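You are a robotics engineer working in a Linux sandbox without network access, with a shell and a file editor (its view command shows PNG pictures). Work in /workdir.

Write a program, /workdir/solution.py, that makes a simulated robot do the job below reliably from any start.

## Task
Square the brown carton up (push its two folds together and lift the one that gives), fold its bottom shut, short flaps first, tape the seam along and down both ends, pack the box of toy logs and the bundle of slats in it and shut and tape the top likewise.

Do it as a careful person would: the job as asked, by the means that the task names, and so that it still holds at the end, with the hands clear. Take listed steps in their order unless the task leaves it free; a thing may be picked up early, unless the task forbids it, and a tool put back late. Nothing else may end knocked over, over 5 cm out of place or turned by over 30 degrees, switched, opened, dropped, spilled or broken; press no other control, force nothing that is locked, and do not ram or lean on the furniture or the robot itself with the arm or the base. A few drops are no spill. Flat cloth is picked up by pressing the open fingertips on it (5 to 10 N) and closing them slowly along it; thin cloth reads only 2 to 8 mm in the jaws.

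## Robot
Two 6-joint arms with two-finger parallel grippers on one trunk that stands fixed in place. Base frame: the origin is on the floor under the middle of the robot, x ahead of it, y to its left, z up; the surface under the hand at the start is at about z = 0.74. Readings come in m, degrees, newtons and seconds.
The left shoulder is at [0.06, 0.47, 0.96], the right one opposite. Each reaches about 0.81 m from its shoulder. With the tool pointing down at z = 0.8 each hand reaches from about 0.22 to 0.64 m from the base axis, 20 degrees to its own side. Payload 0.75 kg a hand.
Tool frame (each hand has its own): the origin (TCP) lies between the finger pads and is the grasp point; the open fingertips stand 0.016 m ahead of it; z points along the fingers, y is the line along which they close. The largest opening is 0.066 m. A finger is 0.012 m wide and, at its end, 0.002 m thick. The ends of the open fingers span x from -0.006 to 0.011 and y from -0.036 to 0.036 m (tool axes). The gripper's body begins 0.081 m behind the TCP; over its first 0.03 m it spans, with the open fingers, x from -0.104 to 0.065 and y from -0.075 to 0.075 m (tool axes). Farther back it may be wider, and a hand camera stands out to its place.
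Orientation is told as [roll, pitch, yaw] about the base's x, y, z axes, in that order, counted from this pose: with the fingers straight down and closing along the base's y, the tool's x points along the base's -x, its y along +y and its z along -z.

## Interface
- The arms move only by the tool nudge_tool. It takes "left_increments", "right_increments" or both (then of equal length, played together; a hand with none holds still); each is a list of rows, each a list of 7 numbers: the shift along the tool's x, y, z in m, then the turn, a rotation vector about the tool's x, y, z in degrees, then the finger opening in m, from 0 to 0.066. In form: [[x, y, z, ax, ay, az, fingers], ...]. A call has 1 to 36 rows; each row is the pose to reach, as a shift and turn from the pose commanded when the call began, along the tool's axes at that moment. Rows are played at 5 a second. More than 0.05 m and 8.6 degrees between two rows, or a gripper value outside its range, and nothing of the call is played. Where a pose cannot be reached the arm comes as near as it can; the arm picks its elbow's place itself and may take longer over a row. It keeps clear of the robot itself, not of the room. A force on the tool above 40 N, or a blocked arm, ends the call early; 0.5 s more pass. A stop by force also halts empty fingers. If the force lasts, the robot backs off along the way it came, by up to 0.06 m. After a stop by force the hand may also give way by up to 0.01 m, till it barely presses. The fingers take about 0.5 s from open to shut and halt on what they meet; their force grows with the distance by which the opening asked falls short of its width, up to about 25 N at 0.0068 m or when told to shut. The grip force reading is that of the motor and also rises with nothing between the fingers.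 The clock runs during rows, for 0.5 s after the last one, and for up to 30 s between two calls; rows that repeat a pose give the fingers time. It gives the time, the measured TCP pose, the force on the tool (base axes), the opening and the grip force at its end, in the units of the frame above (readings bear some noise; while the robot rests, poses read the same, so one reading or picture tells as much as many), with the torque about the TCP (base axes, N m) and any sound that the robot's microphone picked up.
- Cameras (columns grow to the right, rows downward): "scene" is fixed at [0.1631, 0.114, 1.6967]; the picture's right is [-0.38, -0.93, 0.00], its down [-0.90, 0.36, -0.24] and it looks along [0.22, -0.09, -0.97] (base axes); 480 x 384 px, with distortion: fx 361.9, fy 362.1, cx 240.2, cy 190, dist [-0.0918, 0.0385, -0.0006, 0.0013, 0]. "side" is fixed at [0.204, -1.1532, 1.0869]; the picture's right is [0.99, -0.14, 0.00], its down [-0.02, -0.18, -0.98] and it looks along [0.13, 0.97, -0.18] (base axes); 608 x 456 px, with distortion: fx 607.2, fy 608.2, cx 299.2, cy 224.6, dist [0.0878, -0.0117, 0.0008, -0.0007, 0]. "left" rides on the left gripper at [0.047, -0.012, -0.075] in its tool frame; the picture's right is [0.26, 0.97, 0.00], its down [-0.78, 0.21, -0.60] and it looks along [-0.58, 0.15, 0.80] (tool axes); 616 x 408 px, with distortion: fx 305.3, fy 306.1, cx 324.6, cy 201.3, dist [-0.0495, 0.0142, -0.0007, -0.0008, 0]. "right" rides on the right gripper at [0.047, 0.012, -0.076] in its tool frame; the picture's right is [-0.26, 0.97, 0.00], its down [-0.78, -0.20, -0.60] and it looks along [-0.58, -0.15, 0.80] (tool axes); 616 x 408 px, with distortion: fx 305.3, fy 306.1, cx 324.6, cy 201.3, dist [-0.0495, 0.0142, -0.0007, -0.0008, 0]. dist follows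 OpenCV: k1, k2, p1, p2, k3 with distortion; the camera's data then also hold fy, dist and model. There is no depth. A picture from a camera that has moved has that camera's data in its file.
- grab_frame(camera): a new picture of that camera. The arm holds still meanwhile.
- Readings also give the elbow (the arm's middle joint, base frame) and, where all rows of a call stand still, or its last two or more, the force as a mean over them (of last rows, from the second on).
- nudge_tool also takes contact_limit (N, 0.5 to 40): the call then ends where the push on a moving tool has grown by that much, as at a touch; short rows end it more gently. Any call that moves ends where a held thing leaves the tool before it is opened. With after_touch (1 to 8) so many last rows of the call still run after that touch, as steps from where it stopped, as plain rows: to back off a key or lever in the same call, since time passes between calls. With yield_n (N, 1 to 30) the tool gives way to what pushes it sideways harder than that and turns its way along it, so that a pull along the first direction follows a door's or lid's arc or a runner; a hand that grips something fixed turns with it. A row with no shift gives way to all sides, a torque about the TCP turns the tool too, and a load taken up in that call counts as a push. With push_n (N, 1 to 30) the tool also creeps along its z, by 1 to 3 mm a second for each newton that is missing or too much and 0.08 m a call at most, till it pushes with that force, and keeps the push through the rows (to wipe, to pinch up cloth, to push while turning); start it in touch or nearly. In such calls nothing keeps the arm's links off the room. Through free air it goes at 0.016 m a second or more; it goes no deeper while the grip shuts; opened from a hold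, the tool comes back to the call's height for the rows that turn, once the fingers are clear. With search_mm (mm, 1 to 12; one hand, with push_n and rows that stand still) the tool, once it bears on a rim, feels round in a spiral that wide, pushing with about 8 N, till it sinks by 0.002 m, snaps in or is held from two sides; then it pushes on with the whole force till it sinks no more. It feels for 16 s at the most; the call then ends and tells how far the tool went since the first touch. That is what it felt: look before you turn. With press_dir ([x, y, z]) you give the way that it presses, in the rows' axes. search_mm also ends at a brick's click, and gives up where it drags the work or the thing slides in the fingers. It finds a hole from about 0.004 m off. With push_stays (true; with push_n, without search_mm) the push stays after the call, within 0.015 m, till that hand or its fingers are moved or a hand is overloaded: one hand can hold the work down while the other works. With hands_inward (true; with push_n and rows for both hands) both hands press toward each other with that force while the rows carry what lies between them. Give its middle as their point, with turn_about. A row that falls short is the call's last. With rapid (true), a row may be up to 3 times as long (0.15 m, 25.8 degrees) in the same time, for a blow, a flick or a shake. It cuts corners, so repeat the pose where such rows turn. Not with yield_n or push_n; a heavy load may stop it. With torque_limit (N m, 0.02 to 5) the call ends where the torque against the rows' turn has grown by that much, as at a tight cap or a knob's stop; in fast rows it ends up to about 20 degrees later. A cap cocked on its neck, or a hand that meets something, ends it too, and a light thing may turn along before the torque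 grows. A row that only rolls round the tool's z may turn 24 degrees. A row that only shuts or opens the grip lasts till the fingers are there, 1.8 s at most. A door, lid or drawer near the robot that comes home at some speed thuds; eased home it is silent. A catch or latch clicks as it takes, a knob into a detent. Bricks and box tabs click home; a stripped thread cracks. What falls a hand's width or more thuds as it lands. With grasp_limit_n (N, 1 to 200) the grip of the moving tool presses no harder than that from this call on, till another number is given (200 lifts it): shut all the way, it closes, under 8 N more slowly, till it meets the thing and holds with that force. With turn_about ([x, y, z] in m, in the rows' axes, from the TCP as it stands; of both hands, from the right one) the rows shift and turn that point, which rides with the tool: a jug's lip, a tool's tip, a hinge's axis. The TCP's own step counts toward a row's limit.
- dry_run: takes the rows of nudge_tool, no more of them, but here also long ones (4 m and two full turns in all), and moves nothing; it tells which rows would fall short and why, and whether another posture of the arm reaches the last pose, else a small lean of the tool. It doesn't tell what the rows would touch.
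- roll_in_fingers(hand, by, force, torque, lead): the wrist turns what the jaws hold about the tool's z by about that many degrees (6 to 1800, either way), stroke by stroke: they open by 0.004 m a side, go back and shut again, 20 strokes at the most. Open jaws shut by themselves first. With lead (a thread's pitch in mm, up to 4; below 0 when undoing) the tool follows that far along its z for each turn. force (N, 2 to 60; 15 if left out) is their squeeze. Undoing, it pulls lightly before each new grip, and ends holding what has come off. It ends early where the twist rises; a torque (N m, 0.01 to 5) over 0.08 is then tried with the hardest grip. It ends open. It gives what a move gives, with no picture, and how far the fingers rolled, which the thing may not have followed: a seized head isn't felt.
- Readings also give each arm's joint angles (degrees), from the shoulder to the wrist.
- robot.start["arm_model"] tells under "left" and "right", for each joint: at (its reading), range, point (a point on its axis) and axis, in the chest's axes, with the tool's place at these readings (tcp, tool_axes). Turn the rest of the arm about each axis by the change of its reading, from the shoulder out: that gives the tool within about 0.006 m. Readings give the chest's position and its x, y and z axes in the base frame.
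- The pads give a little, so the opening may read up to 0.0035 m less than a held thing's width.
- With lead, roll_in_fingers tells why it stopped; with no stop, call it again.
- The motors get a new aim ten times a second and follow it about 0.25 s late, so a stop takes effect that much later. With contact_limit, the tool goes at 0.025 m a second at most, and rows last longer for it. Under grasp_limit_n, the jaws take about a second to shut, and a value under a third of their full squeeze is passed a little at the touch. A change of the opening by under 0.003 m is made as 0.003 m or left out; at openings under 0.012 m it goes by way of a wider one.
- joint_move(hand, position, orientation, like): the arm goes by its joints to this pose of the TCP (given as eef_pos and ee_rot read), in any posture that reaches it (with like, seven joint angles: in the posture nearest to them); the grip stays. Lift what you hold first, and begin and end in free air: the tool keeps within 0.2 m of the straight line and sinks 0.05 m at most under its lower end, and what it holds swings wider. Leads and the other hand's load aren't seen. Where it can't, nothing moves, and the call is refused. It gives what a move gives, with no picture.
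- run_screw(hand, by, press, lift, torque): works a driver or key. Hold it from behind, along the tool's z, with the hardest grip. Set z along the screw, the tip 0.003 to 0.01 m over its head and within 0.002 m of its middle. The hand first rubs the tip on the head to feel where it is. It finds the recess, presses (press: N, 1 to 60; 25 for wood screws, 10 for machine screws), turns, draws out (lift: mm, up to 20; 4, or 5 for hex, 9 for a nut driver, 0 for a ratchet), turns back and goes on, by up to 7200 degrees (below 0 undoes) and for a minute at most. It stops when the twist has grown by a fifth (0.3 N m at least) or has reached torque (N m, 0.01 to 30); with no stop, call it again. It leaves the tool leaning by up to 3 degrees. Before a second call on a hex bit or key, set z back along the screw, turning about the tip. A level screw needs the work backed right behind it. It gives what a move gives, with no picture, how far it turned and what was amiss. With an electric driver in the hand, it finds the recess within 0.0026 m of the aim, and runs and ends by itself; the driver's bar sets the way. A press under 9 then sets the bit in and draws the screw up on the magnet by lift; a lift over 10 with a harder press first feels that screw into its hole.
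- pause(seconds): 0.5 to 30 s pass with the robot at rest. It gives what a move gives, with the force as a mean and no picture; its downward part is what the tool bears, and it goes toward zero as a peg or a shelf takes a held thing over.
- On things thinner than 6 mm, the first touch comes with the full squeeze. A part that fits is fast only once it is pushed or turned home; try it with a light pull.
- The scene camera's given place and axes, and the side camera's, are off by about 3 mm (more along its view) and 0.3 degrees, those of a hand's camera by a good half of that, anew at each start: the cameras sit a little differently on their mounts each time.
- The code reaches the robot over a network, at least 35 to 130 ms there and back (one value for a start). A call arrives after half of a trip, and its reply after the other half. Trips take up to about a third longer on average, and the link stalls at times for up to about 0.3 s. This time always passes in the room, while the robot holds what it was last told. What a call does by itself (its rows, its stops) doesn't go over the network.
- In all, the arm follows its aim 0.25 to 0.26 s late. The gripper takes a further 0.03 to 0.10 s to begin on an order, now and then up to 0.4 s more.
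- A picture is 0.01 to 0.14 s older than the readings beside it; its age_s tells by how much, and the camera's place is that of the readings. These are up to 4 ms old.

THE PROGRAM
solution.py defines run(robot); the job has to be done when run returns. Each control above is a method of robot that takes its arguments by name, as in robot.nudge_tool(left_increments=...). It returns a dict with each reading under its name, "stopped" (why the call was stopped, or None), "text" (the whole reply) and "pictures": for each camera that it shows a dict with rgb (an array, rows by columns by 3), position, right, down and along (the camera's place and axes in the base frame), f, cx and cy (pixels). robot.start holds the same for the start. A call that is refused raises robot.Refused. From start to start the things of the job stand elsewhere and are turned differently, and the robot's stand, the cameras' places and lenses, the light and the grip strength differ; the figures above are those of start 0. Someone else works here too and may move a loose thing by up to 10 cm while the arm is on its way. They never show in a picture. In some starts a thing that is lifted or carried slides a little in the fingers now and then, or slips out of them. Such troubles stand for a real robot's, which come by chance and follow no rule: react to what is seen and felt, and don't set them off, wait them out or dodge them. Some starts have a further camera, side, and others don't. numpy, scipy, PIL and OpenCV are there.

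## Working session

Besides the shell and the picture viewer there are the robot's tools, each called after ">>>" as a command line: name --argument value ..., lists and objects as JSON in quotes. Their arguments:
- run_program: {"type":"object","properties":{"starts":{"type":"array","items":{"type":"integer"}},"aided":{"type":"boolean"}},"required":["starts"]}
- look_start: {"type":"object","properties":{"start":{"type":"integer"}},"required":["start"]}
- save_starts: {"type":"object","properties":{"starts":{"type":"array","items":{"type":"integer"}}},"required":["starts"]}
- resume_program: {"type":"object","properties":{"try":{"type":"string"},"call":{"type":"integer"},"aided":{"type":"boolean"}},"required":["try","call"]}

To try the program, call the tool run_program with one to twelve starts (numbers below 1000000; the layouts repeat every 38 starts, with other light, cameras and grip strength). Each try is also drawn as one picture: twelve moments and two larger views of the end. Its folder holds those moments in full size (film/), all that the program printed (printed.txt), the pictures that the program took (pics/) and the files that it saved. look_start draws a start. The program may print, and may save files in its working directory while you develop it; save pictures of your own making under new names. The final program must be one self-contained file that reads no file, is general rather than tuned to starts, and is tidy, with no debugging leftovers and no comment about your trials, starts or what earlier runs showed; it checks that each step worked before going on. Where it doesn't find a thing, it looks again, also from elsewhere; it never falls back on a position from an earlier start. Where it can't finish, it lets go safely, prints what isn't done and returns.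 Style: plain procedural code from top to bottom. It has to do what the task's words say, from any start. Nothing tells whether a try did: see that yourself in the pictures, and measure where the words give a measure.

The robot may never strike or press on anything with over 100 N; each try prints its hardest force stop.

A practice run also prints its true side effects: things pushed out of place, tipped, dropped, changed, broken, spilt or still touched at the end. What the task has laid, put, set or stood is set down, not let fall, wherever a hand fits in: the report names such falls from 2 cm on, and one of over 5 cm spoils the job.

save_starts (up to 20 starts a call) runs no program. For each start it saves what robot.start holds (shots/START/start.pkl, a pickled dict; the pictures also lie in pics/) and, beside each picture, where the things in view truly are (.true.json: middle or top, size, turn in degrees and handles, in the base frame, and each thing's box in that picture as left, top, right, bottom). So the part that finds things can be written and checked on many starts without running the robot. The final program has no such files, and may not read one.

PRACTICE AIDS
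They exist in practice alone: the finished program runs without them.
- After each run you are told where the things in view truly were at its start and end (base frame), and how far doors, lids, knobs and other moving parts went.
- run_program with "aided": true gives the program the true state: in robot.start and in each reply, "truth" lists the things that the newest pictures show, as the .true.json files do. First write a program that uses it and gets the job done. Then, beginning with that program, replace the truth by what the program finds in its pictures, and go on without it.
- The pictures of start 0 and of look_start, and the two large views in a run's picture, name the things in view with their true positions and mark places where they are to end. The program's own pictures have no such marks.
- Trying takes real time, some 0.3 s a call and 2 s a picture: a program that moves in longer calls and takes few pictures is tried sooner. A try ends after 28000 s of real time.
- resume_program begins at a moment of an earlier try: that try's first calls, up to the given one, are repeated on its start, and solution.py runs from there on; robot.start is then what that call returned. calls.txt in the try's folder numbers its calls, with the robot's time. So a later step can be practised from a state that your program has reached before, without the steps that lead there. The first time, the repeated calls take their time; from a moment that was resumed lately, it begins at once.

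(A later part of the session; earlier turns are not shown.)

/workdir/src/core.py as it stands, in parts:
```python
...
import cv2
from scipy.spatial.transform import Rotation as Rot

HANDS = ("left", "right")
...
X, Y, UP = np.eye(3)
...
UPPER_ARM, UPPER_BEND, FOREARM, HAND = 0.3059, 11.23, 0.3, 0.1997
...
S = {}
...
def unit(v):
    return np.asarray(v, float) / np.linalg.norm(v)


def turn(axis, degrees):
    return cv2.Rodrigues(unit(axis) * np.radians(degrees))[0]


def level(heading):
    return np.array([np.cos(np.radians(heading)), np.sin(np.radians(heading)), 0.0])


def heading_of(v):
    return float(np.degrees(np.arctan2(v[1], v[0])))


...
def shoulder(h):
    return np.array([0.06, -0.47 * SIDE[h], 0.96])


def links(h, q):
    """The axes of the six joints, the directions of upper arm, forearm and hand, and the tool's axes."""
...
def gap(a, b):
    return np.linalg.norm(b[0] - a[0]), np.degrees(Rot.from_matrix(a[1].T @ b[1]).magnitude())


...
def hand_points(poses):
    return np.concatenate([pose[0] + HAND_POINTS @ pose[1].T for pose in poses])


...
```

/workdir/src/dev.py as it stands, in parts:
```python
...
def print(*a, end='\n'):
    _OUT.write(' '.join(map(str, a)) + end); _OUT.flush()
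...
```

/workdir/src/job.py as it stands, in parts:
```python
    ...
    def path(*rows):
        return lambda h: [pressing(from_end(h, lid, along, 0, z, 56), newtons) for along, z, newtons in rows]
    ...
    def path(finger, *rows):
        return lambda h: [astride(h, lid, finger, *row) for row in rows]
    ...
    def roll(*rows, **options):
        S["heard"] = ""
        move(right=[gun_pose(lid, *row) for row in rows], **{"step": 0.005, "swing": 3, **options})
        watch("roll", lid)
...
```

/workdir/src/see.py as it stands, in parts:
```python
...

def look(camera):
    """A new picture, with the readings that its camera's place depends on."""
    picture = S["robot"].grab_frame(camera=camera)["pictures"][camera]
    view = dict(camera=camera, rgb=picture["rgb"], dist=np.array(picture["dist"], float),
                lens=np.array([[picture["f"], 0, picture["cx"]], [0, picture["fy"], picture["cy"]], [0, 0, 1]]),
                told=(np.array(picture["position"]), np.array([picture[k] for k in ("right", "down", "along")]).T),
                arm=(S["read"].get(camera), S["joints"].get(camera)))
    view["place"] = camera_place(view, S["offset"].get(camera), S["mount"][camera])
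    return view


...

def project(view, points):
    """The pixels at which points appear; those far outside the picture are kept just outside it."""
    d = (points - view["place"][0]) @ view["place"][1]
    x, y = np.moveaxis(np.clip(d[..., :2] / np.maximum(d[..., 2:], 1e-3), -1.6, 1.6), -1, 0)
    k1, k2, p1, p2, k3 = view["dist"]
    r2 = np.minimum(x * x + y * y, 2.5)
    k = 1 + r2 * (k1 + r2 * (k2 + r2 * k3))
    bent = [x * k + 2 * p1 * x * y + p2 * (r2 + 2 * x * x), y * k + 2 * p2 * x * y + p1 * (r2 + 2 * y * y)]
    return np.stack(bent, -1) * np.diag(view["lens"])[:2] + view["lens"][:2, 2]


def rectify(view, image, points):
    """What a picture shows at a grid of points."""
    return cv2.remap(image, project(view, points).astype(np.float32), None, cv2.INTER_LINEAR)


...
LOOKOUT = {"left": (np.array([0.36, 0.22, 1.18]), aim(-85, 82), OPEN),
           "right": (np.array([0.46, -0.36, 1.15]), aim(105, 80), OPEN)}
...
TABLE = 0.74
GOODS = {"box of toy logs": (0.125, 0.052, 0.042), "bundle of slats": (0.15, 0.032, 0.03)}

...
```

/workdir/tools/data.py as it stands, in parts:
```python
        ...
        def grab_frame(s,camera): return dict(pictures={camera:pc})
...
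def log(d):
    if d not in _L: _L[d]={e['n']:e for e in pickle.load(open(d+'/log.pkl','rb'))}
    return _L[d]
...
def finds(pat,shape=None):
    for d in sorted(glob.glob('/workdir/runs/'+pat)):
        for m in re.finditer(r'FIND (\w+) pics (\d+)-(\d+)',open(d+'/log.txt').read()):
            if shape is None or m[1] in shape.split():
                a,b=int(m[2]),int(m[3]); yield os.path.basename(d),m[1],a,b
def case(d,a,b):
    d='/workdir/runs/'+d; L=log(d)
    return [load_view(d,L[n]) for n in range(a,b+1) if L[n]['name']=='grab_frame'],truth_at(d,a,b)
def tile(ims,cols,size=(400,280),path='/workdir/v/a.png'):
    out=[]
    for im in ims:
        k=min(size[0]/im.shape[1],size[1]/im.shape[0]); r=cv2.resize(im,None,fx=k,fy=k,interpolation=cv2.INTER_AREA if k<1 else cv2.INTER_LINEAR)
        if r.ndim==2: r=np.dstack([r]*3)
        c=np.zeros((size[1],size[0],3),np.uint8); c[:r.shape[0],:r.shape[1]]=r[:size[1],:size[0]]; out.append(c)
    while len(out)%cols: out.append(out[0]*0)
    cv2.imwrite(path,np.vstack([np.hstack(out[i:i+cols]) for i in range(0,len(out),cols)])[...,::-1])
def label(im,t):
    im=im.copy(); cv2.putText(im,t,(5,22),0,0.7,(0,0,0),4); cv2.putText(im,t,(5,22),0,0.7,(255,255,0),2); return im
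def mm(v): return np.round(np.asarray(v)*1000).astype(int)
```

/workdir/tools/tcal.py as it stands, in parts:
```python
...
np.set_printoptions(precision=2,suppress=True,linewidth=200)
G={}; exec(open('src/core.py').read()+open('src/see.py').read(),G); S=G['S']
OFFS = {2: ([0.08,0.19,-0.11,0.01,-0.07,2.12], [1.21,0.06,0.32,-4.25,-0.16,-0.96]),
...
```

View /workdir/v/a.png

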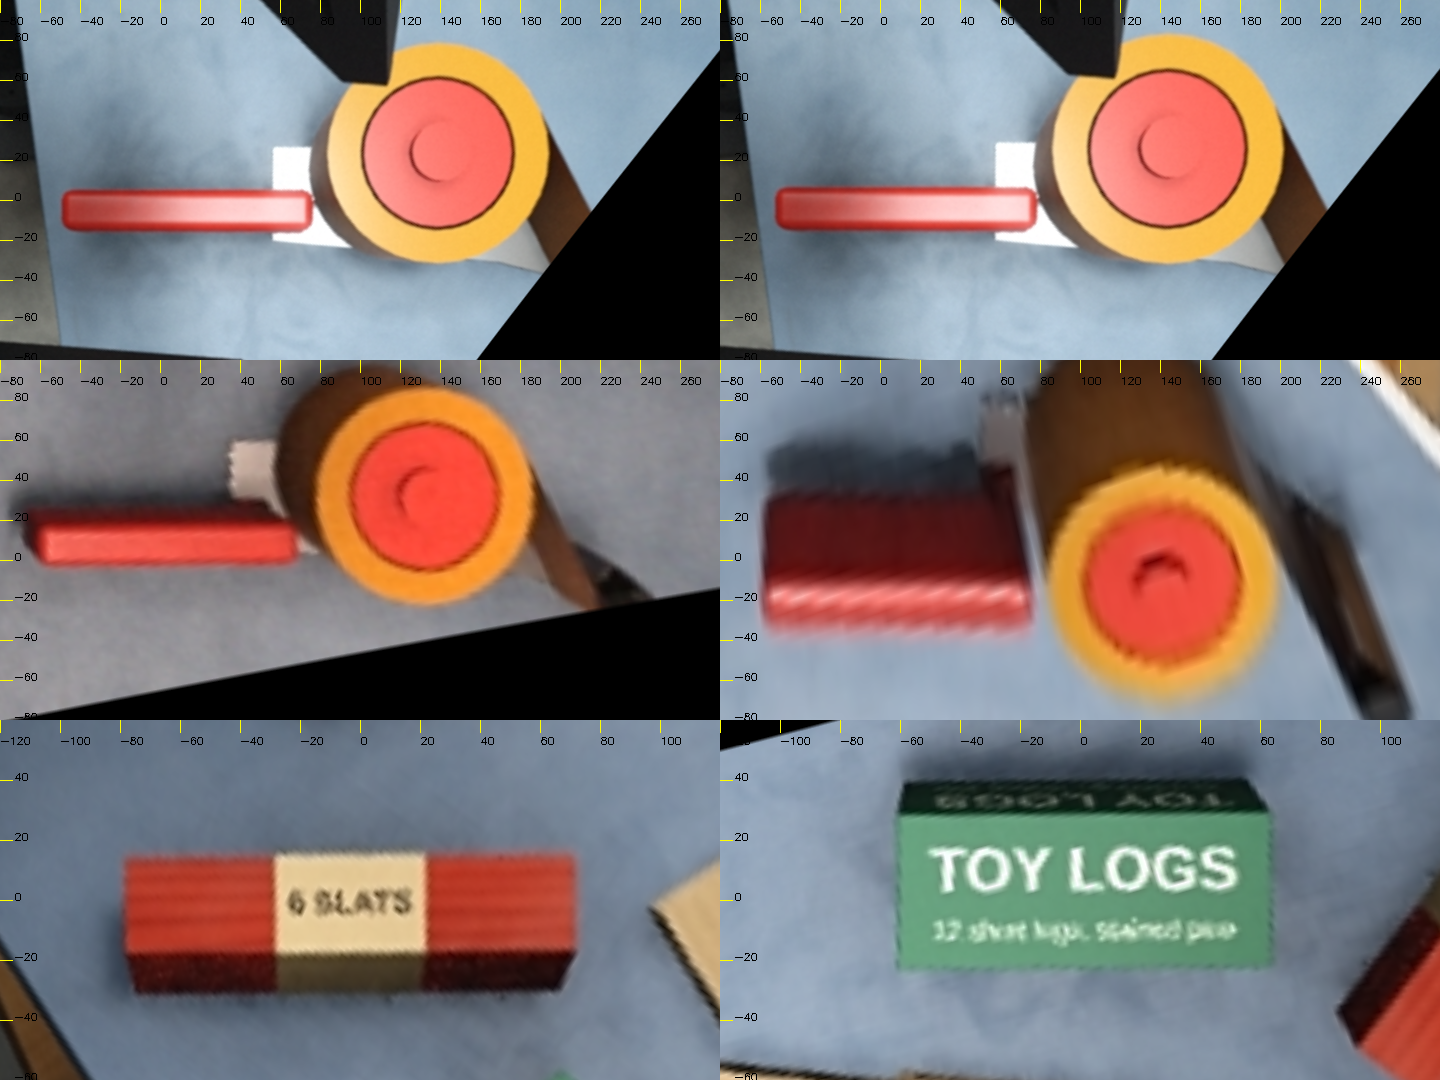

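```bash
cd /workdir && cp src/see.py src/see_old.py && python3 - <<'E'
s=open('src/see.py').read()
s=s.replace('''    """A new picture, with the readings that its camera's place depends on."""
    picture = S["robot"].grab_frame(camera=camera)["pictures"][camera]
    view = dict(camera=camera, rgb=picture["rgb"], dist=np.array(picture["dist"], float),
                lens=np.array([[picture["f"], 0, picture["cx"]], [0, picture["fy"], picture["cy"]], [0, 0, 1]]),
''','''    """A new picture, freed of distortion, with the readings that its camera's place depends on."""
    picture = S["robot"].grab_frame(camera=camera)["pictures"][camera]
    lens = np.array([[picture["f"], 0, picture["cx"]], [0, picture["fy"], picture["cy"]], [0, 0, 1]])
    view = dict(camera=camera, lens=lens, rgb=cv2.undistort(picture["rgb"], lens, np.array(picture["dist"], float)),
''')
a=s.index('def project'); b=s.index('def rectify')
s=s[:a]+'''def project(view, points):
    d = (points - view["place"][0]) @ view["place"][1]
    return d[..., :2] / np.maximum(d[..., 2:], 0.005) * np.diag(view["lens"])[:2] + view["lens"][:2, 2]


'''+s[b:]
open('src/see.py','w').write(s)
E
cat > src/find.py <<'E'


TABLE_CELLS = np.dstack([*np.meshgrid(np.arange(0.2, 0.8, 0.005), np.arange(-0.62, 0.38, 0.005), indexing="ij"),
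                         np.full((121, 200), TABLE)])


def ramp(x, low, high):
    return np.clip((x - low) / (high - low), 0, 1)


def tints(rgb):
    """How warm, how green and how bright each pixel is."""
    smooth = cv2.GaussianBlur(rgb.astype(np.float32), (0, 0), 0.6)
    r, g, b = np.moveaxis(np.log(smooth + 4), -1, 0)
    return r - b, g - (r + b) / 2, smooth.max(axis=-1)


def note_casts(views):
    """Learns from the blue table how each camera tinges its pictures."""
    for view in views:
        warm, green, bright = (rectify(view, image, TABLE_CELLS[24:70, 20:160]) for image in tints(view["rgb"]))
        plain = (bright > 60) & (np.abs(green) < 0.12)
        plain &= warm < np.percentile(warm[plain], 20) + 0.1
        S["cast"][view["camera"]] = np.median(warm[plain]), np.median(green[plain])


def materials(view):
    """How much each pixel looks like each of the materials, from 0 to 1."""
    if "materials" not in view:
        warm, green, bright = tints(view["rgb"])
        warm, green = warm - S["cast"][view["camera"]][0], green - S["cast"][view["camera"]][1]
        shares = dict(table=ramp(warm, 0.28, 0.1) * ramp(np.abs(green), 0.16, 0.08) * ramp(bright, 25, 45),
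                      card=ramp(warm, 0.4, 0.62) * ramp(green, -0.1, -0.02) * ramp(bright, 18, 30),
                      tape=ramp(warm, 0.85, 1.1) * ramp(green, -0.06, 0.04) * ramp(bright, 18, 30),
                      red=ramp(warm, 0.35, 0.6) * ramp(green, -0.06, -0.16) * ramp(bright, 14, 24),
                      green=ramp(warm, 0.6, 0.4) * ramp(green, 0.12, 0.24) * ramp(bright, 14, 24))
        view["materials"] = {name: share.astype(np.float32) for name, share in shares.items()}
    return view["materials"]


def evidence(view, material):
    """How much each pixel speaks for (up to 1) or against (down to -1) a part of that material covering it."""
    return 1.15 * materials(view)[material] - 0.85 * materials(view)["table"] - 0.15


def block(xs, ys, zs):
    return np.array([(x, y, z) for x in xs for y in ys for z in zs]) / 1000


def drum(x, y, radius, zs):
    return np.array([(x, y, z) + radius * level(angle) for angle in range(0, 360, 18) for z in zs]) / 1000


def tube_parts(wall):
    """The carton on its side, as convex parts (material, corners) in its own axes."""
    cos, sin, _ = level(wall)
    half, lean, height = 105 + 3 * sin, 140 * cos, 8 + 138 * sin
    ring = [(half, 2), (half - lean, height), (-half - lean, height), (-half, 2)]
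    return [("card", np.array([(x, y, z) for x, z in (ring[k - 1], ring[k]) for y in (-115.5, 115.5)]) / 1000)
            for k in range(4)]


def carton_parts(top, wall, front, back, ends):
    """The carton on end, its walls that high, and its upper flaps turned in by these angles."""
    short = 73 * level(wall)
    ring = [108 * X + short, -108 * X + short, -108 * X - short, 108 * X - short]
    parts = [np.array(ring) + 4 * UP] if top < 100 else []
    for a, b, angle in zip(ring, ring[1:] + ring[:1], (front, ends, back, ends)):
        flap = 71 * (level(angle)[0] * UP + level(angle)[1] * unit(np.cross(UP, b - a)))
        parts += [np.array([a, b, a + top * UP, b + top * UP]), np.array([a, b, a + flap, b + flap]) + top * UP]
    return [("card", corners / 1000) for corners in parts]


GOODS_PARTS = {"box of toy logs": [("green", block((-62.5, 62.5), (-26, 26), (0, 42)))],
               "bundle of slats": [(material, block(xs, (-16, 16), (0, 30))) for material, xs in
                                   (("red", (-75, -25)), ("card", (-25, 25)), ("red", (25, 75)))]}
GUN_PARTS = [("red", block((-58, 69), (-11, 11), (-17, 17))), ("card", drum(135, 25, 55, (-24, 24))),
             ("red", drum(135, 25, 37, (23, 25))),
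             ("card", np.array([(x, y, z) for x, y in ((183, 52), (243, -28)) for z in (-24, 24)]) / 1000)]


def placed(parts, point, axes):
    return [(material, point + corners @ axes.T) for material, corners in parts]


def outline(view, parts):
    """A picture of the parts, each pixel holding the number of the nearest one (from 1), and where it lies in the view."""
    pixels = [project(view, corners) for _, corners in parts]
    size = np.array(view["rgb"].shape[1::-1])
    low = np.clip(np.concatenate(pixels).min(axis=0) - 12, 0, size - 1).astype(int)
    high = np.clip(np.concatenate(pixels).max(axis=0) + 12, low + 1, size).astype(int)
    picture = np.zeros((high - low)[::-1], np.uint8)
    for k in np.argsort([-np.linalg.norm(corners.mean(axis=0) - view["place"][0]) for _, corners in parts]):
        hull = cv2.convexHull(((pixels[k] - low) * 16).astype(np.int32))
        cv2.fillConvexPoly(picture, hull, 1 + MATERIALS.index(parts[k][0]), shift=4)
    return picture, np.s_[low[1]:high[1], low[0]:high[0]]


MATERIALS = ("card", "red", "green", "tape")


def fit(views, build, start, steps, spread):
    """The values near start for which the parts that build makes of them match the pictures best."""
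    used = {material for material, _ in build(*start)}
    maps = [{material: evidence(view, material) for material in used} for view in views]

    def cost(x):
        parts, total = build(*(start + x * steps)), 0
        for view, votes in zip(views, maps):
            picture, window = outline(view, parts)
            total += sum(votes[material][window][picture == 1 + MATERIALS.index(material)].sum() for material in used)
        return 20 * np.sum((x * steps / spread) ** 2) - total
    x = np.zeros(len(start))
    for size in (1, -0.4):
        simplex = x + np.vstack([0 * x, size * np.eye(len(x))])
        x = minimize(cost, x, method="Nelder-Mead", options=dict(initial_simplex=simplex, xatol=0.04, fatol=20)).x
    return start + x * steps


def agreement(views, parts):
    """The shares of the parts' pixels that show their material and the bare table, and of those round them that show it."""
    rows = []
    for view in views:
        picture, window = outline(view, parts)
        shares = {name: share[window] for name, share in materials(view).items()}
        own = sum(shares[material] * (picture == 1 + k) for k, material in enumerate(MATERIALS))
        rim = cv2.dilate(picture, np.ones((15, 15))) > cv2.dilate(picture, np.ones((7, 7))) 
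        rim = (cv2.dilate(picture, np.ones((15, 15))) > 0) & (cv2.dilate(picture, np.ones((7, 7))) == 0)
        rows.append([(picture > 0).sum(), own.sum(), shares["table"][picture > 0].sum(), rim.sum(), shares[parts[0][0]][rim].sum()])
    return np.array(rows)


def search(views, parts, headings):
    """The place on the table (x, y, heading) where the parts get most votes."""
    rng = np.random.default_rng(0)
    probes = [(material, rng.dirichlet(np.full(len(corners), 0.3)) @ corners)
              for material, corners in parts for _ in range(60 // len(parts))]
    probes = [(material, point[:2], round(point[2] / 0.02) * 0.02) for material, point in probes]
    planes = {(material, z): sum(rectify(view, evidence(view, material), TABLE_CELLS + UP * z) for view in views)
              for material, z in {(material, z) for material, _, z in probes}}
    best = []
    for heading in headings:
        votes = sum(np.roll(planes[material, z], -np.round(turn(UP, heading)[:2, :2] @ xy / 0.005).astype(int), (0, 1))
                    for material, xy, z in probes)
        best.append((votes.max(), *TABLE_CELLS.reshape(-1, 3)[votes.argmax(), :2], heading))
    return np.array(max(best)[1:])


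def on_table(parts, x, y, heading):
    return placed(parts, np.array([x, y, TABLE]), turn(UP, heading))
E
sed -i 's/^from scipy.spatial.transform import Rotation as Rot/from scipy.optimize import minimize\nfrom scipy.spatial.transform import Rotation as Rot/' src/core.py
echo "src/core.py src/see.py src/find.py src/job.py" > src/parts
python3 - <<'E'
import sys; sys.path.insert(0,'/workdir/tools')
from data import *
ims=[]
def show(v):
    m=materials(v); out=np.zeros(v['rgb'].shape,np.float32)
    for k,c in dict(table=(0,60,255),card=(200,160,90),red=(255,0,0),green=(0,255,0)).items(): out+=m[k][...,None]*c
    out=out*(1-m['tape'][...,None])+m['tape'][...,None]*(255,230,0)
    return out.clip(0,255).astype(np.uint8)
for st,pick in ((1,(0,)),(32,(0,4,7)),(9,(5,9)),(18,(7,9)),(33,(13,)),(28,(0,7)),(4,(12,))):
    F=list(finds(f'067_start{st}')); V,T=case(F[0][0],*F[0][2:]); S['cast']={}; note_casts(V); cast=S['cast']; print(st,{k:np.round(c,2) for k,c in cast.items()})
    for k in pick:
        V,T=case(F[k][0],*F[k][2:]); S['cast']=cast
        ims+=[label(show(v),f"{st} {F[k][1]} {v['n']}") for v in V]+[np.zeros((10,10,3),np.uint8)]*(3-len(V))
tile(ims,6,(330,230))
E
```

```text
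1 {'scene': array([-0.09, -0.01], dtype=float32), 'left': array([-0.05, -0.  ], dtype=float32), 'right': array([-0.04, -0.  ], dtype=float32)}
32 {'scene': array([-0.16, -0.  ], dtype=float32), 'left': array([-0.17, -0.01], dtype=float32), 'right': array([-0.22,  0.  ], dtype=float32)}
9 {'scene': array([-0.18,  0.  ], dtype=float32), 'left': array([-0.22,  0.02], dtype=float32), 'right': array([-0.2 ,  0.01], dtype=float32)}
18 {'scene': array([-0.17,  0.01], dtype=float32), 'left': array([-0.2 ,  0.03], dtype=float32), 'right': array([-0.25,  0.03], dtype=float32)}
33 {'scene': array([-0.23,  0.01], dtype=float32), 'left': array([-0.25,  0.03], dtype=float32), 'right': array([-0.25,  0.01], dtype=float32)}
28 {'scene': array([-0.04, -0.02], dtype=float32), 'left': array([-0.23, -0.  ], dtype=float32), 'right': array([-0.19, -0.  ], dtype=float32)}
4 {'scene': array([-0.24,  0.02], dtype=float32), 'left': array([-0.27,  0.01], dtype=float32), 'right': array([-0.16,  0.01], dtype=float32)}
```

View /workdir/v/a.png

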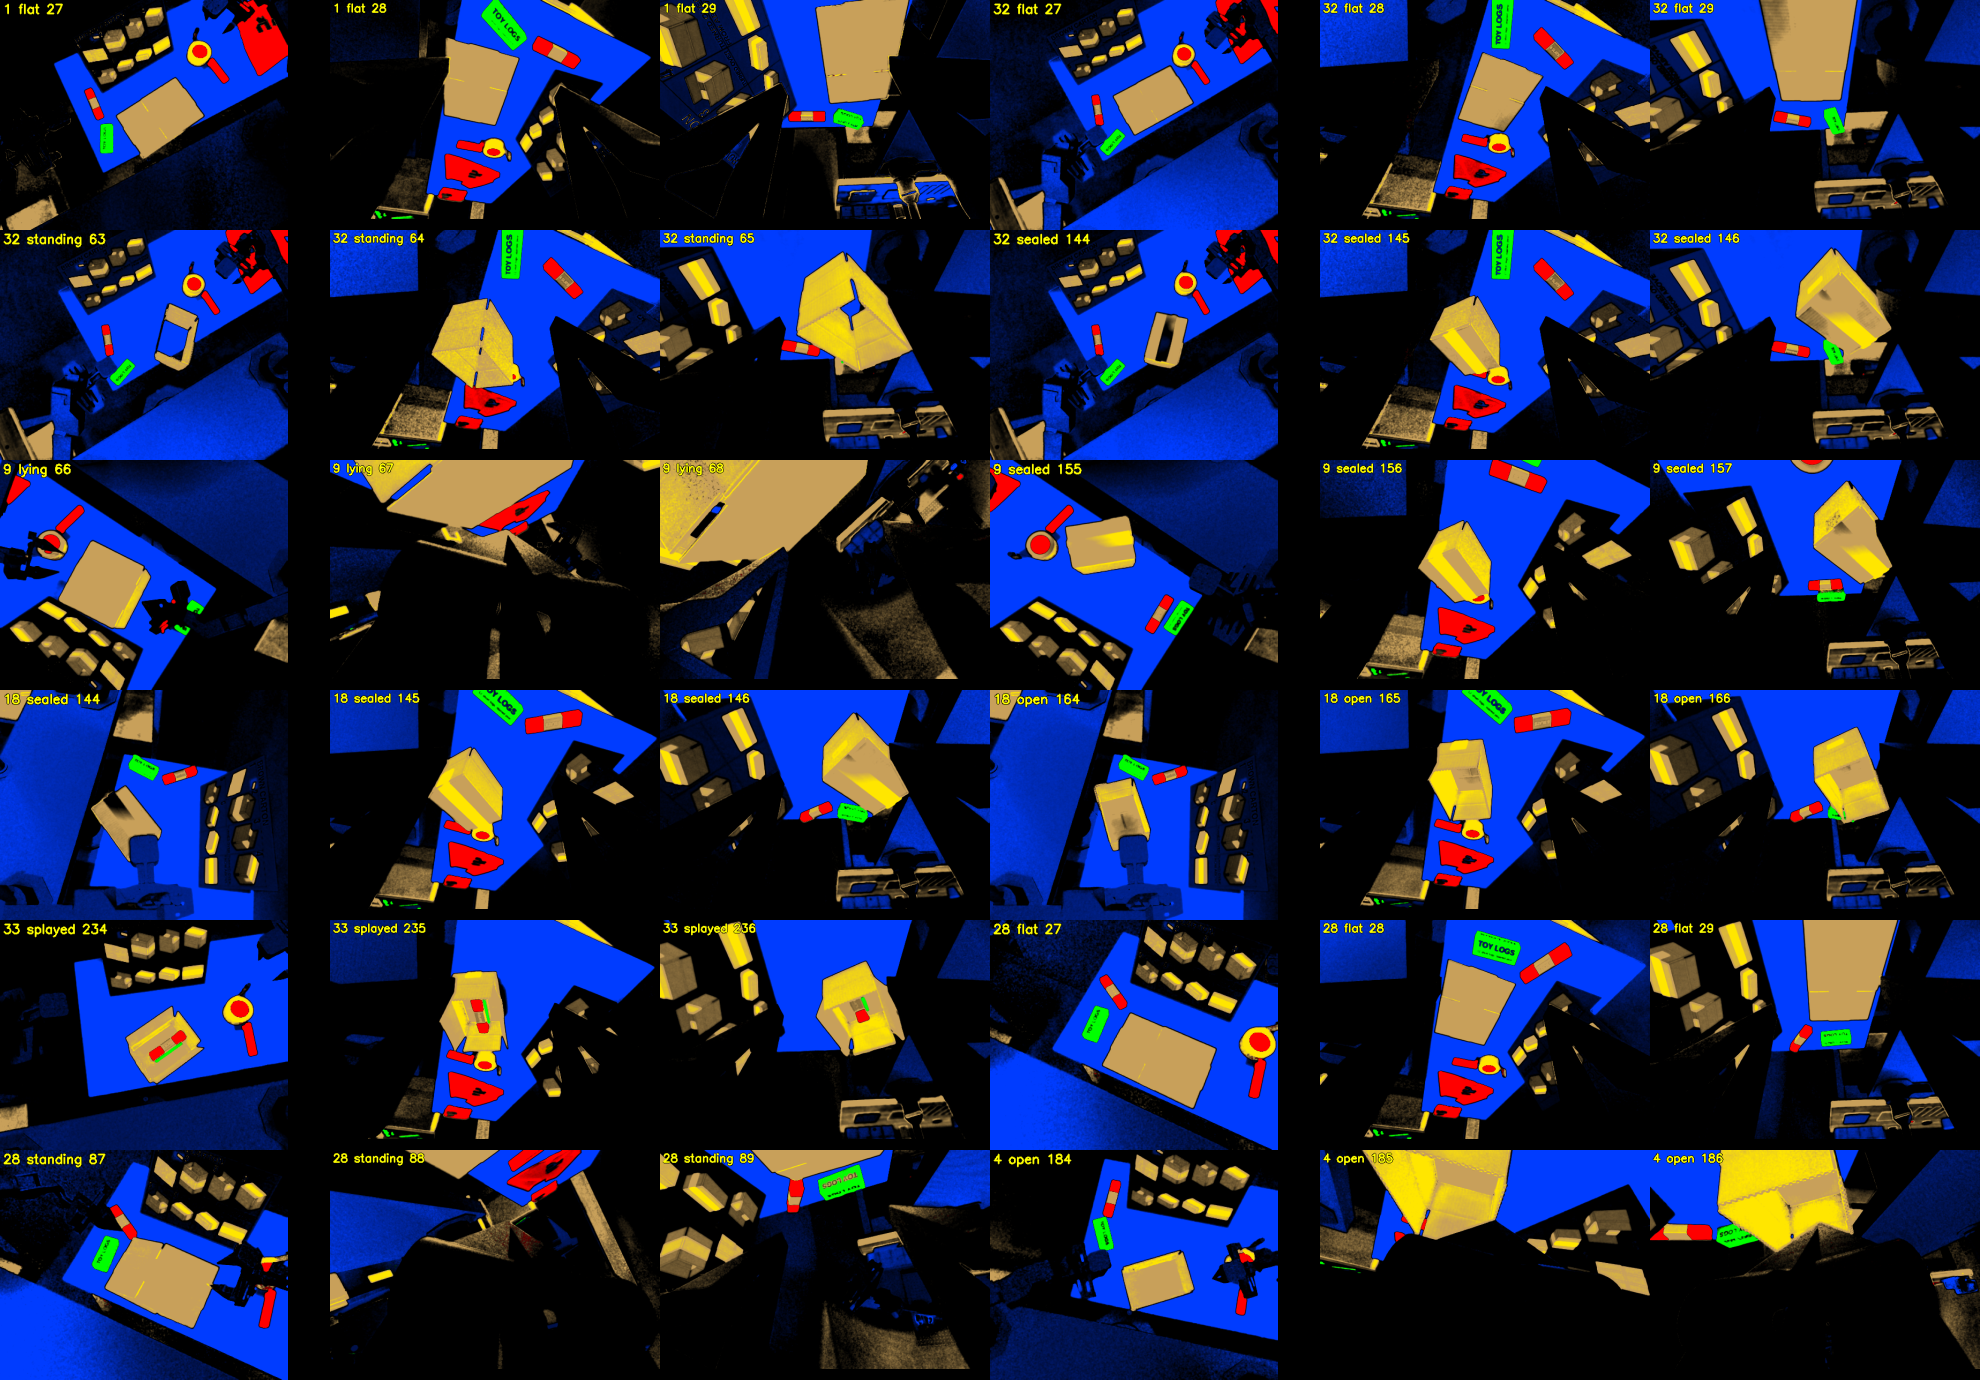

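```bash
cd /workdir && python3 - <<'E'
s=open('src/find.py').read()
s=s.replace('''        view["materials"] = {name''','''        for corners in view["robot"]:
            cv2.fillConvexPoly(shares["table"], cv2.convexHull(project(view, corners).astype(np.int32)), 0)
        view["materials"] = {name''')
s=s.replace("        rim = cv2.dilate(picture, np.ones((15, 15))) > cv2.dilate(picture, np.ones((7, 7))) \n","")
open('src/find.py','w').write(s)
s=open('src/see.py').read()
s=s.replace('''                arm=(S["read"].get(camera), S["joints"].get(camera)))''','''                arm=(S["read"].get(camera), S["joints"].get(camera)),
                robot=[corners for h in HANDS if h != camera for corners in arm_corners(h)])''')
s=s.replace('''def look(camera):''','''def arm_corners(h):
    """Points round the hand and round the forearm."""
    limbs = links(h, S["joints"][h] + S["offset"][h])[1]
    ends = shoulder(h) + np.cumsum([UPPER_ARM * limbs[0], FOREARM * limbs[1]], axis=0)
    return hand_points([S["at"][h]]), (ends[:, None] + 0.06 * np.vstack([np.eye(3), -np.eye(3)])).reshape(-1, 3)


def look(camera):''')
open('src/see.py','w').write(s)
E
cat > tools/ev.py <<'E'
import sys,time; sys.path.insert(0,'/workdir/tools')
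from data import *
CAST={}
def views_of(d,a,b):
    if d not in CAST:
        F=next(finds(d)); V,T=case(d,*F[2:]); S['cast']={}; note_casts(V); CAST[d]=S['cast']
    V,T=case(d,a,b); S['cast']=CAST[d]; return V,T
def true_carton(T,shape):
    N=T['_new']; g=lambda n,k='centre':np.array(T[n][k],float)
    now=lambda *ns:next((T[n]['now'] for n in ns if n in N),np.nan)
    wall=now('brown carton left wall','brown carton right wall')
    if shape in('flat','lying'):
        if 'brown carton' not in N: return None
        return np.array([*g('brown carton')[:2],T['brown carton']['yaw']%180,wall])
    s='bottom' if shape in('standing','sealed') else 'top'
    fl=[now(f'brown carton {k} {s} flap') for k in('front','back')]+[now(f'brown carton left {s} flap',f'brown carton right {s} flap')]
    ax=[g(n,'axis') for n in N if n.endswith('flap') and ('front' in n or 'back' in n)]
    if 'brown carton' in N and 'brown carton back wall' in N and ax: c=(g('brown carton')+g('brown carton back wall'))/2; y=heading_of(ax[0])%180
    elif 'brown carton left wall' in N and 'brown carton right wall' in N: a,b=g('brown carton left wall'),g('brown carton right wall'); c=(a+b)/2; y=heading_of(a-b)%180
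    else: return None
    return np.array([*c[:2],y,wall,*fl])
def draw(v,parts,col=(255,0,255)):
    im=v['rgb'].copy()
    for _,c in parts: cv2.polylines(im,[cv2.convexHull((project(v,c)*16).astype(np.int32))],True,col,1,cv2.LINE_AA,4)
    return im
def agree(V,parts):
    A=agreement(V,parts); return ' '.join('%s%d/%d/%d'%(v['camera'][0],100*r[1]/max(r[0],1),100*r[2]/max(r[0],1),100*r[4]/max(r[3],1)) for v,r in zip(V,A))
E
cat > tools/ev1.py <<'E'
from ev import *
SH=dict(standing=(162,0,0,0),sealed=(162,90,90,90),open=(92,0,0,0),splayed=(92,-16,-16,0),shut=(92,90,90,90))
rng=np.random.default_rng(0)
for d,s,a,b in finds(sys.argv[1],sys.argv[2]):
    V,T=views_of(d,a,b); t=true_carton(T,s)
    if t is None: continue
    t0=time.time()
    if s in('flat','lying'):
        w=2 if s=='flat' else 85
        build=lambda x,y,h,w:on_table(tube_parts(w),x,y,h); start=[w]; steps=[8]; spread=[20]
        p=tube_parts(w)
    else:
        top=SH[s][0]; build=lambda x,y,h,*r:on_table(carton_parts(top,*r),x,y,h); start=[90,*SH[s][1:]]; steps=[6,12,12,12]; spread=[8,15,15,15]
        p=carton_parts(top,*start)
    g=search(V,p,range(45,165,10))
    x=fit(V,build,np.array([*g,*start]),np.array([.01,.01,5,*steps]),np.array([1,1,1000,*spread]))
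    print(d[9:],s,a,'hover' if gap(S['cmd']['right'],LOOKOUT['right'])[0]>.01 else 'surv','coarse',mm(g[:2]-t[:2]),int(g[2]-t[2]),'fit',mm(x[:2]-t[:2]),'%.1f'%(x[2]-t[2]),x[3:].round().astype(int),t[3:].round(),agree(V,build(*x)),'%.1fs'%(time.time()-t0))
E
cd tools; (python3 ev1.py '067_*' 'flat lying' > /tmp/a.txt &  python3 ev1.py '067_*' 'standing sealed open splayed shut' > /tmp/b.txt; wait); cat /tmp/a.txt | tr -s ' '
```

```text
0 flat 27 surv coarse [ 3 -20] 0 fit [ 3 -3] -1.3 [2] [2.] s95/0/0 l95/1/0 r97/0/0 0.1s
0 flat 32 hover coarse [ 3 -10] 0 fit [ 4 -4] -1.5 [2] [2.] s90/0/0 l83/1/0 r87/0/0 0.2s
0 lying 45 surv coarse [ 13 -62] 1 fit [ 4 -4] -1.1 [37] [38.] s94/1/0 l94/1/0 r95/0/0 0.2s
1 flat 27 surv coarse [ 4 -27] -1 fit [ 2 -10] -1.2 [4] [2.] s97/0/1 l95/0/0 r97/0/0 0.2s
1 flat 32 hover coarse [ 4 -22] -1 fit [ 3 -9] -1.2 [3] [2.] s93/0/1 l87/0/2 r86/0/1 0.2s
10 flat 27 surv coarse [ -2 -20] 5 fit [4 1] 1.4 [0] [2.] s96/0/0 l94/2/0 r97/1/0 0.1s
10 flat 32 hover coarse [ -2 -10] 5 fit [1 0] 0.8 [0] [2.] s90/0/0 l86/1/0 r86/0/4 0.2s
10 lying 45 surv coarse [ -7 -92] 4 fit [ 9 -118] 10.2 [82] [2.] s65/30/28 l58/30/27 r72/22/16 0.2s
10 lying 51 hover coarse [-12 -27] 24 fit [-2 -6] 87.4 [-54] [2.] s78/4/22 l0/0/0 r98/0/5 0.2s
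15 flat 27 surv coarse [ 5 -5] -2 fit [-2 2] 0.8 [3] [nan] s97/0/0 l97/0/0 r98/0/0 0.1s
15 flat 32 hover coarse [-20 10] 8 fit [-4 4] 1.0 [3] [2.] s76/0/0 l90/0/2 r99/0/12 0.2s
18 flat 27 surv coarse [ -3 -10] 2 fit [ 4 -3] 0.5 [0] [2.] s76/1/0 l97/0/0 r97/0/0 0.1s
18 flat 32 hover coarse [-3 -5] 2 fit [ 1 -3] 0.3 [2] [2.] s87/0/0 l89/0/1 r87/0/4 0.2s
18 lying 45 surv coarse [ 0 -9] 89 fit [ 3 -12] 87.9 [94] [80.] s74/9/0 l96/1/13 r86/6/11 0.2s
18 lying 51 hover coarse [-20 -9] 89 fit [ -9 -19] 102.7 [87] [80.] s80/8/12 l91/0/16 r91/2/26 0.2s
28 flat 27 surv coarse [ -9 -13] 6 fit [0 2] 0.4 [1] [2.] s97/0/0 l96/0/0 r99/0/0 0.1s
28 flat 32 hover coarse [-4 -8] 6 fit [0 1] 0.2 [2] [2.] s95/0/0 l86/0/0 r87/0/4 0.2s
28 lying 45 surv coarse [ 1 -68] -2 fit [1 3] 0.4 [37] [38.] s96/0/0 l95/1/1 r97/0/1 0.2s
28 lying 51 hover coarse [ -9 -68] 68 fit [ 53 -89] 90.9 [122] [38.] s97/0/33 l61/4/6 r80/5/0 0.2s
32 flat 27 surv coarse [ 4 -22] -3 fit [ 0 -4] -0.3 [1] [2.] s95/0/0 l95/0/1 r95/0/0 0.1s
32 flat 32 hover coarse [ -1 -17] -3 fit [ 0 -4] -0.4 [2] [2.] s89/0/1 l86/1/3 r87/0/4 0.2s
32 lying 45 surv coarse [ -4 -12] 6 fit [-2 -4] 0.5 [82] [80.] s94/1/0 l93/1/2 r92/0/6 0.2s
32 lying 51 hover coarse [ 1 -17] 6 fit [ -2 -15] 2.0 [87] [80.] s95/1/0 l89/0/7 r83/2/8 0.2s
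33 flat 27 surv coarse [-12 -1] 6 fit [-2 1] -0.2 [2] [nan] s96/0/0 l96/0/0 r98/0/0 0.1s
33 flat 32 hover coarse [-12 -6] 6 fit [-2 0] -0.5 [2] [2.] s94/0/0 l86/1/1 r85/1/0 0.2s
33 lying 45 surv coarse [ -6 -14] 85 fit [ -7 -10] 90.7 [88] [80.] s97/1/0 l97/1/4 r80/9/9 0.1s
33 lying 51 hover coarse [ 9 -9] 85 fit [-12 -17] 97.7 [89] [80.] s94/3/13 l94/0/19 r88/2/17 0.2s
4 flat 27 surv coarse [ 0 -18] 0 fit [ 3 -2] -0.3 [2] [2.] s96/0/3 l95/1/5 r98/0/0 0.1s
4 flat 32 hover coarse [ 0 -18] 0 fit [ 3 -4] -0.1 [1] [2.] s77/0/0 l96/0/9 r97/0/13 0.2s
4 flat 42 surv coarse [ 1 -14] 0 fit [ 3 -2] -0.5 [1] [2.] s96/0/0 l96/0/2 r98/0/0 0.1s
4 flat 47 hover coarse [ 1 -9] 0 fit [ 2 -2] -0.4 [1] [2.] s95/0/0 l86/1/4 r87/0/0 0.2s
4 lying 60 surv coarse [ 3 -19] 79 fit [ -6 -13] 90.6 [85] [79.] s93/4/0 l96/0/5 r84/7/16 0.1s
4 lying 66 hover coarse [ 13 -14] -1 fit [ 6 -12] 4.6 [85] [79.] s95/2/0 l93/2/8 r89/1/33 0.2s
5 flat 27 surv coarse [ -4 -16] 5 fit [2 1] -0.2 [3] [2.] s95/0/0 l95/1/0 r98/0/0 0.1s
5 flat 32 hover coarse [ -4 -21] 5 fit [3 2] -0.4 [2] [2.] s92/0/0 l85/0/0 r89/0/6 0.2s
5 lying 45 surv coarse [ -3 -58] 8 fit [ 2 -1] -0.8 [37] [37.] s95/1/0 l96/0/5 r97/0/0 0.2s
5 lying 51 hover coarse [ 7 -28] -2 fit [ 15 -27] 20.9 [63] [37.] s81/11/37 l78/4/3 r66/5/18 0.2s
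6 flat 27 surv coarse [ 4 -22] -2 fit [-1 -3] 0.1 [1] [2.] s95/0/1 l96/0/0 r98/0/0 0.1s
6 flat 32 hover coarse [-6 -7] 8 fit [-2 -2] -0.2 [1] [2.] s95/0/1 l85/0/1 r89/0/5 0.2s
6 lying 45 surv coarse [ 1 -58] 9 fit [ 0 -4] -0.9 [37] [38.] s95/0/19 l95/0/8 r95/0/0 0.2s
9 flat 27 surv coarse [ 5 -21] -2 fit [ 1 -2] 0.1 [2] [2.] s96/0/0 l96/1/3 r97/0/3 0.1s
9 flat 32 hover coarse [ -5 -11] 8 fit [-1 1] 0.3 [3] [2.] s75/0/0 l95/0/4 r96/1/9 0.2s
9 flat 42 surv coarse [ 3 -15] -1 fit [ 1 -2] 0.7 [2] [2.] s96/0/0 l96/1/0 r97/0/0 0.2s
9 flat 47 hover coarse [ 3 -15] -1 fit [ 1 -3] 0.3 [2] [2.] s92/0/0 l85/1/2 r85/0/0 0.2s
9 lying 60 surv coarse [ 6 -8] -2 fit [ 2 -3] 0.8 [81] [79.] s97/0/0 l95/0/13 r88/1/11 0.2s
9 lying 66 hover coarse [ 11 -18] 8 fit [ 3 -11] 3.5 [84] [79.] s96/0/2 l94/3/4 r96/0/12 0.2s
```

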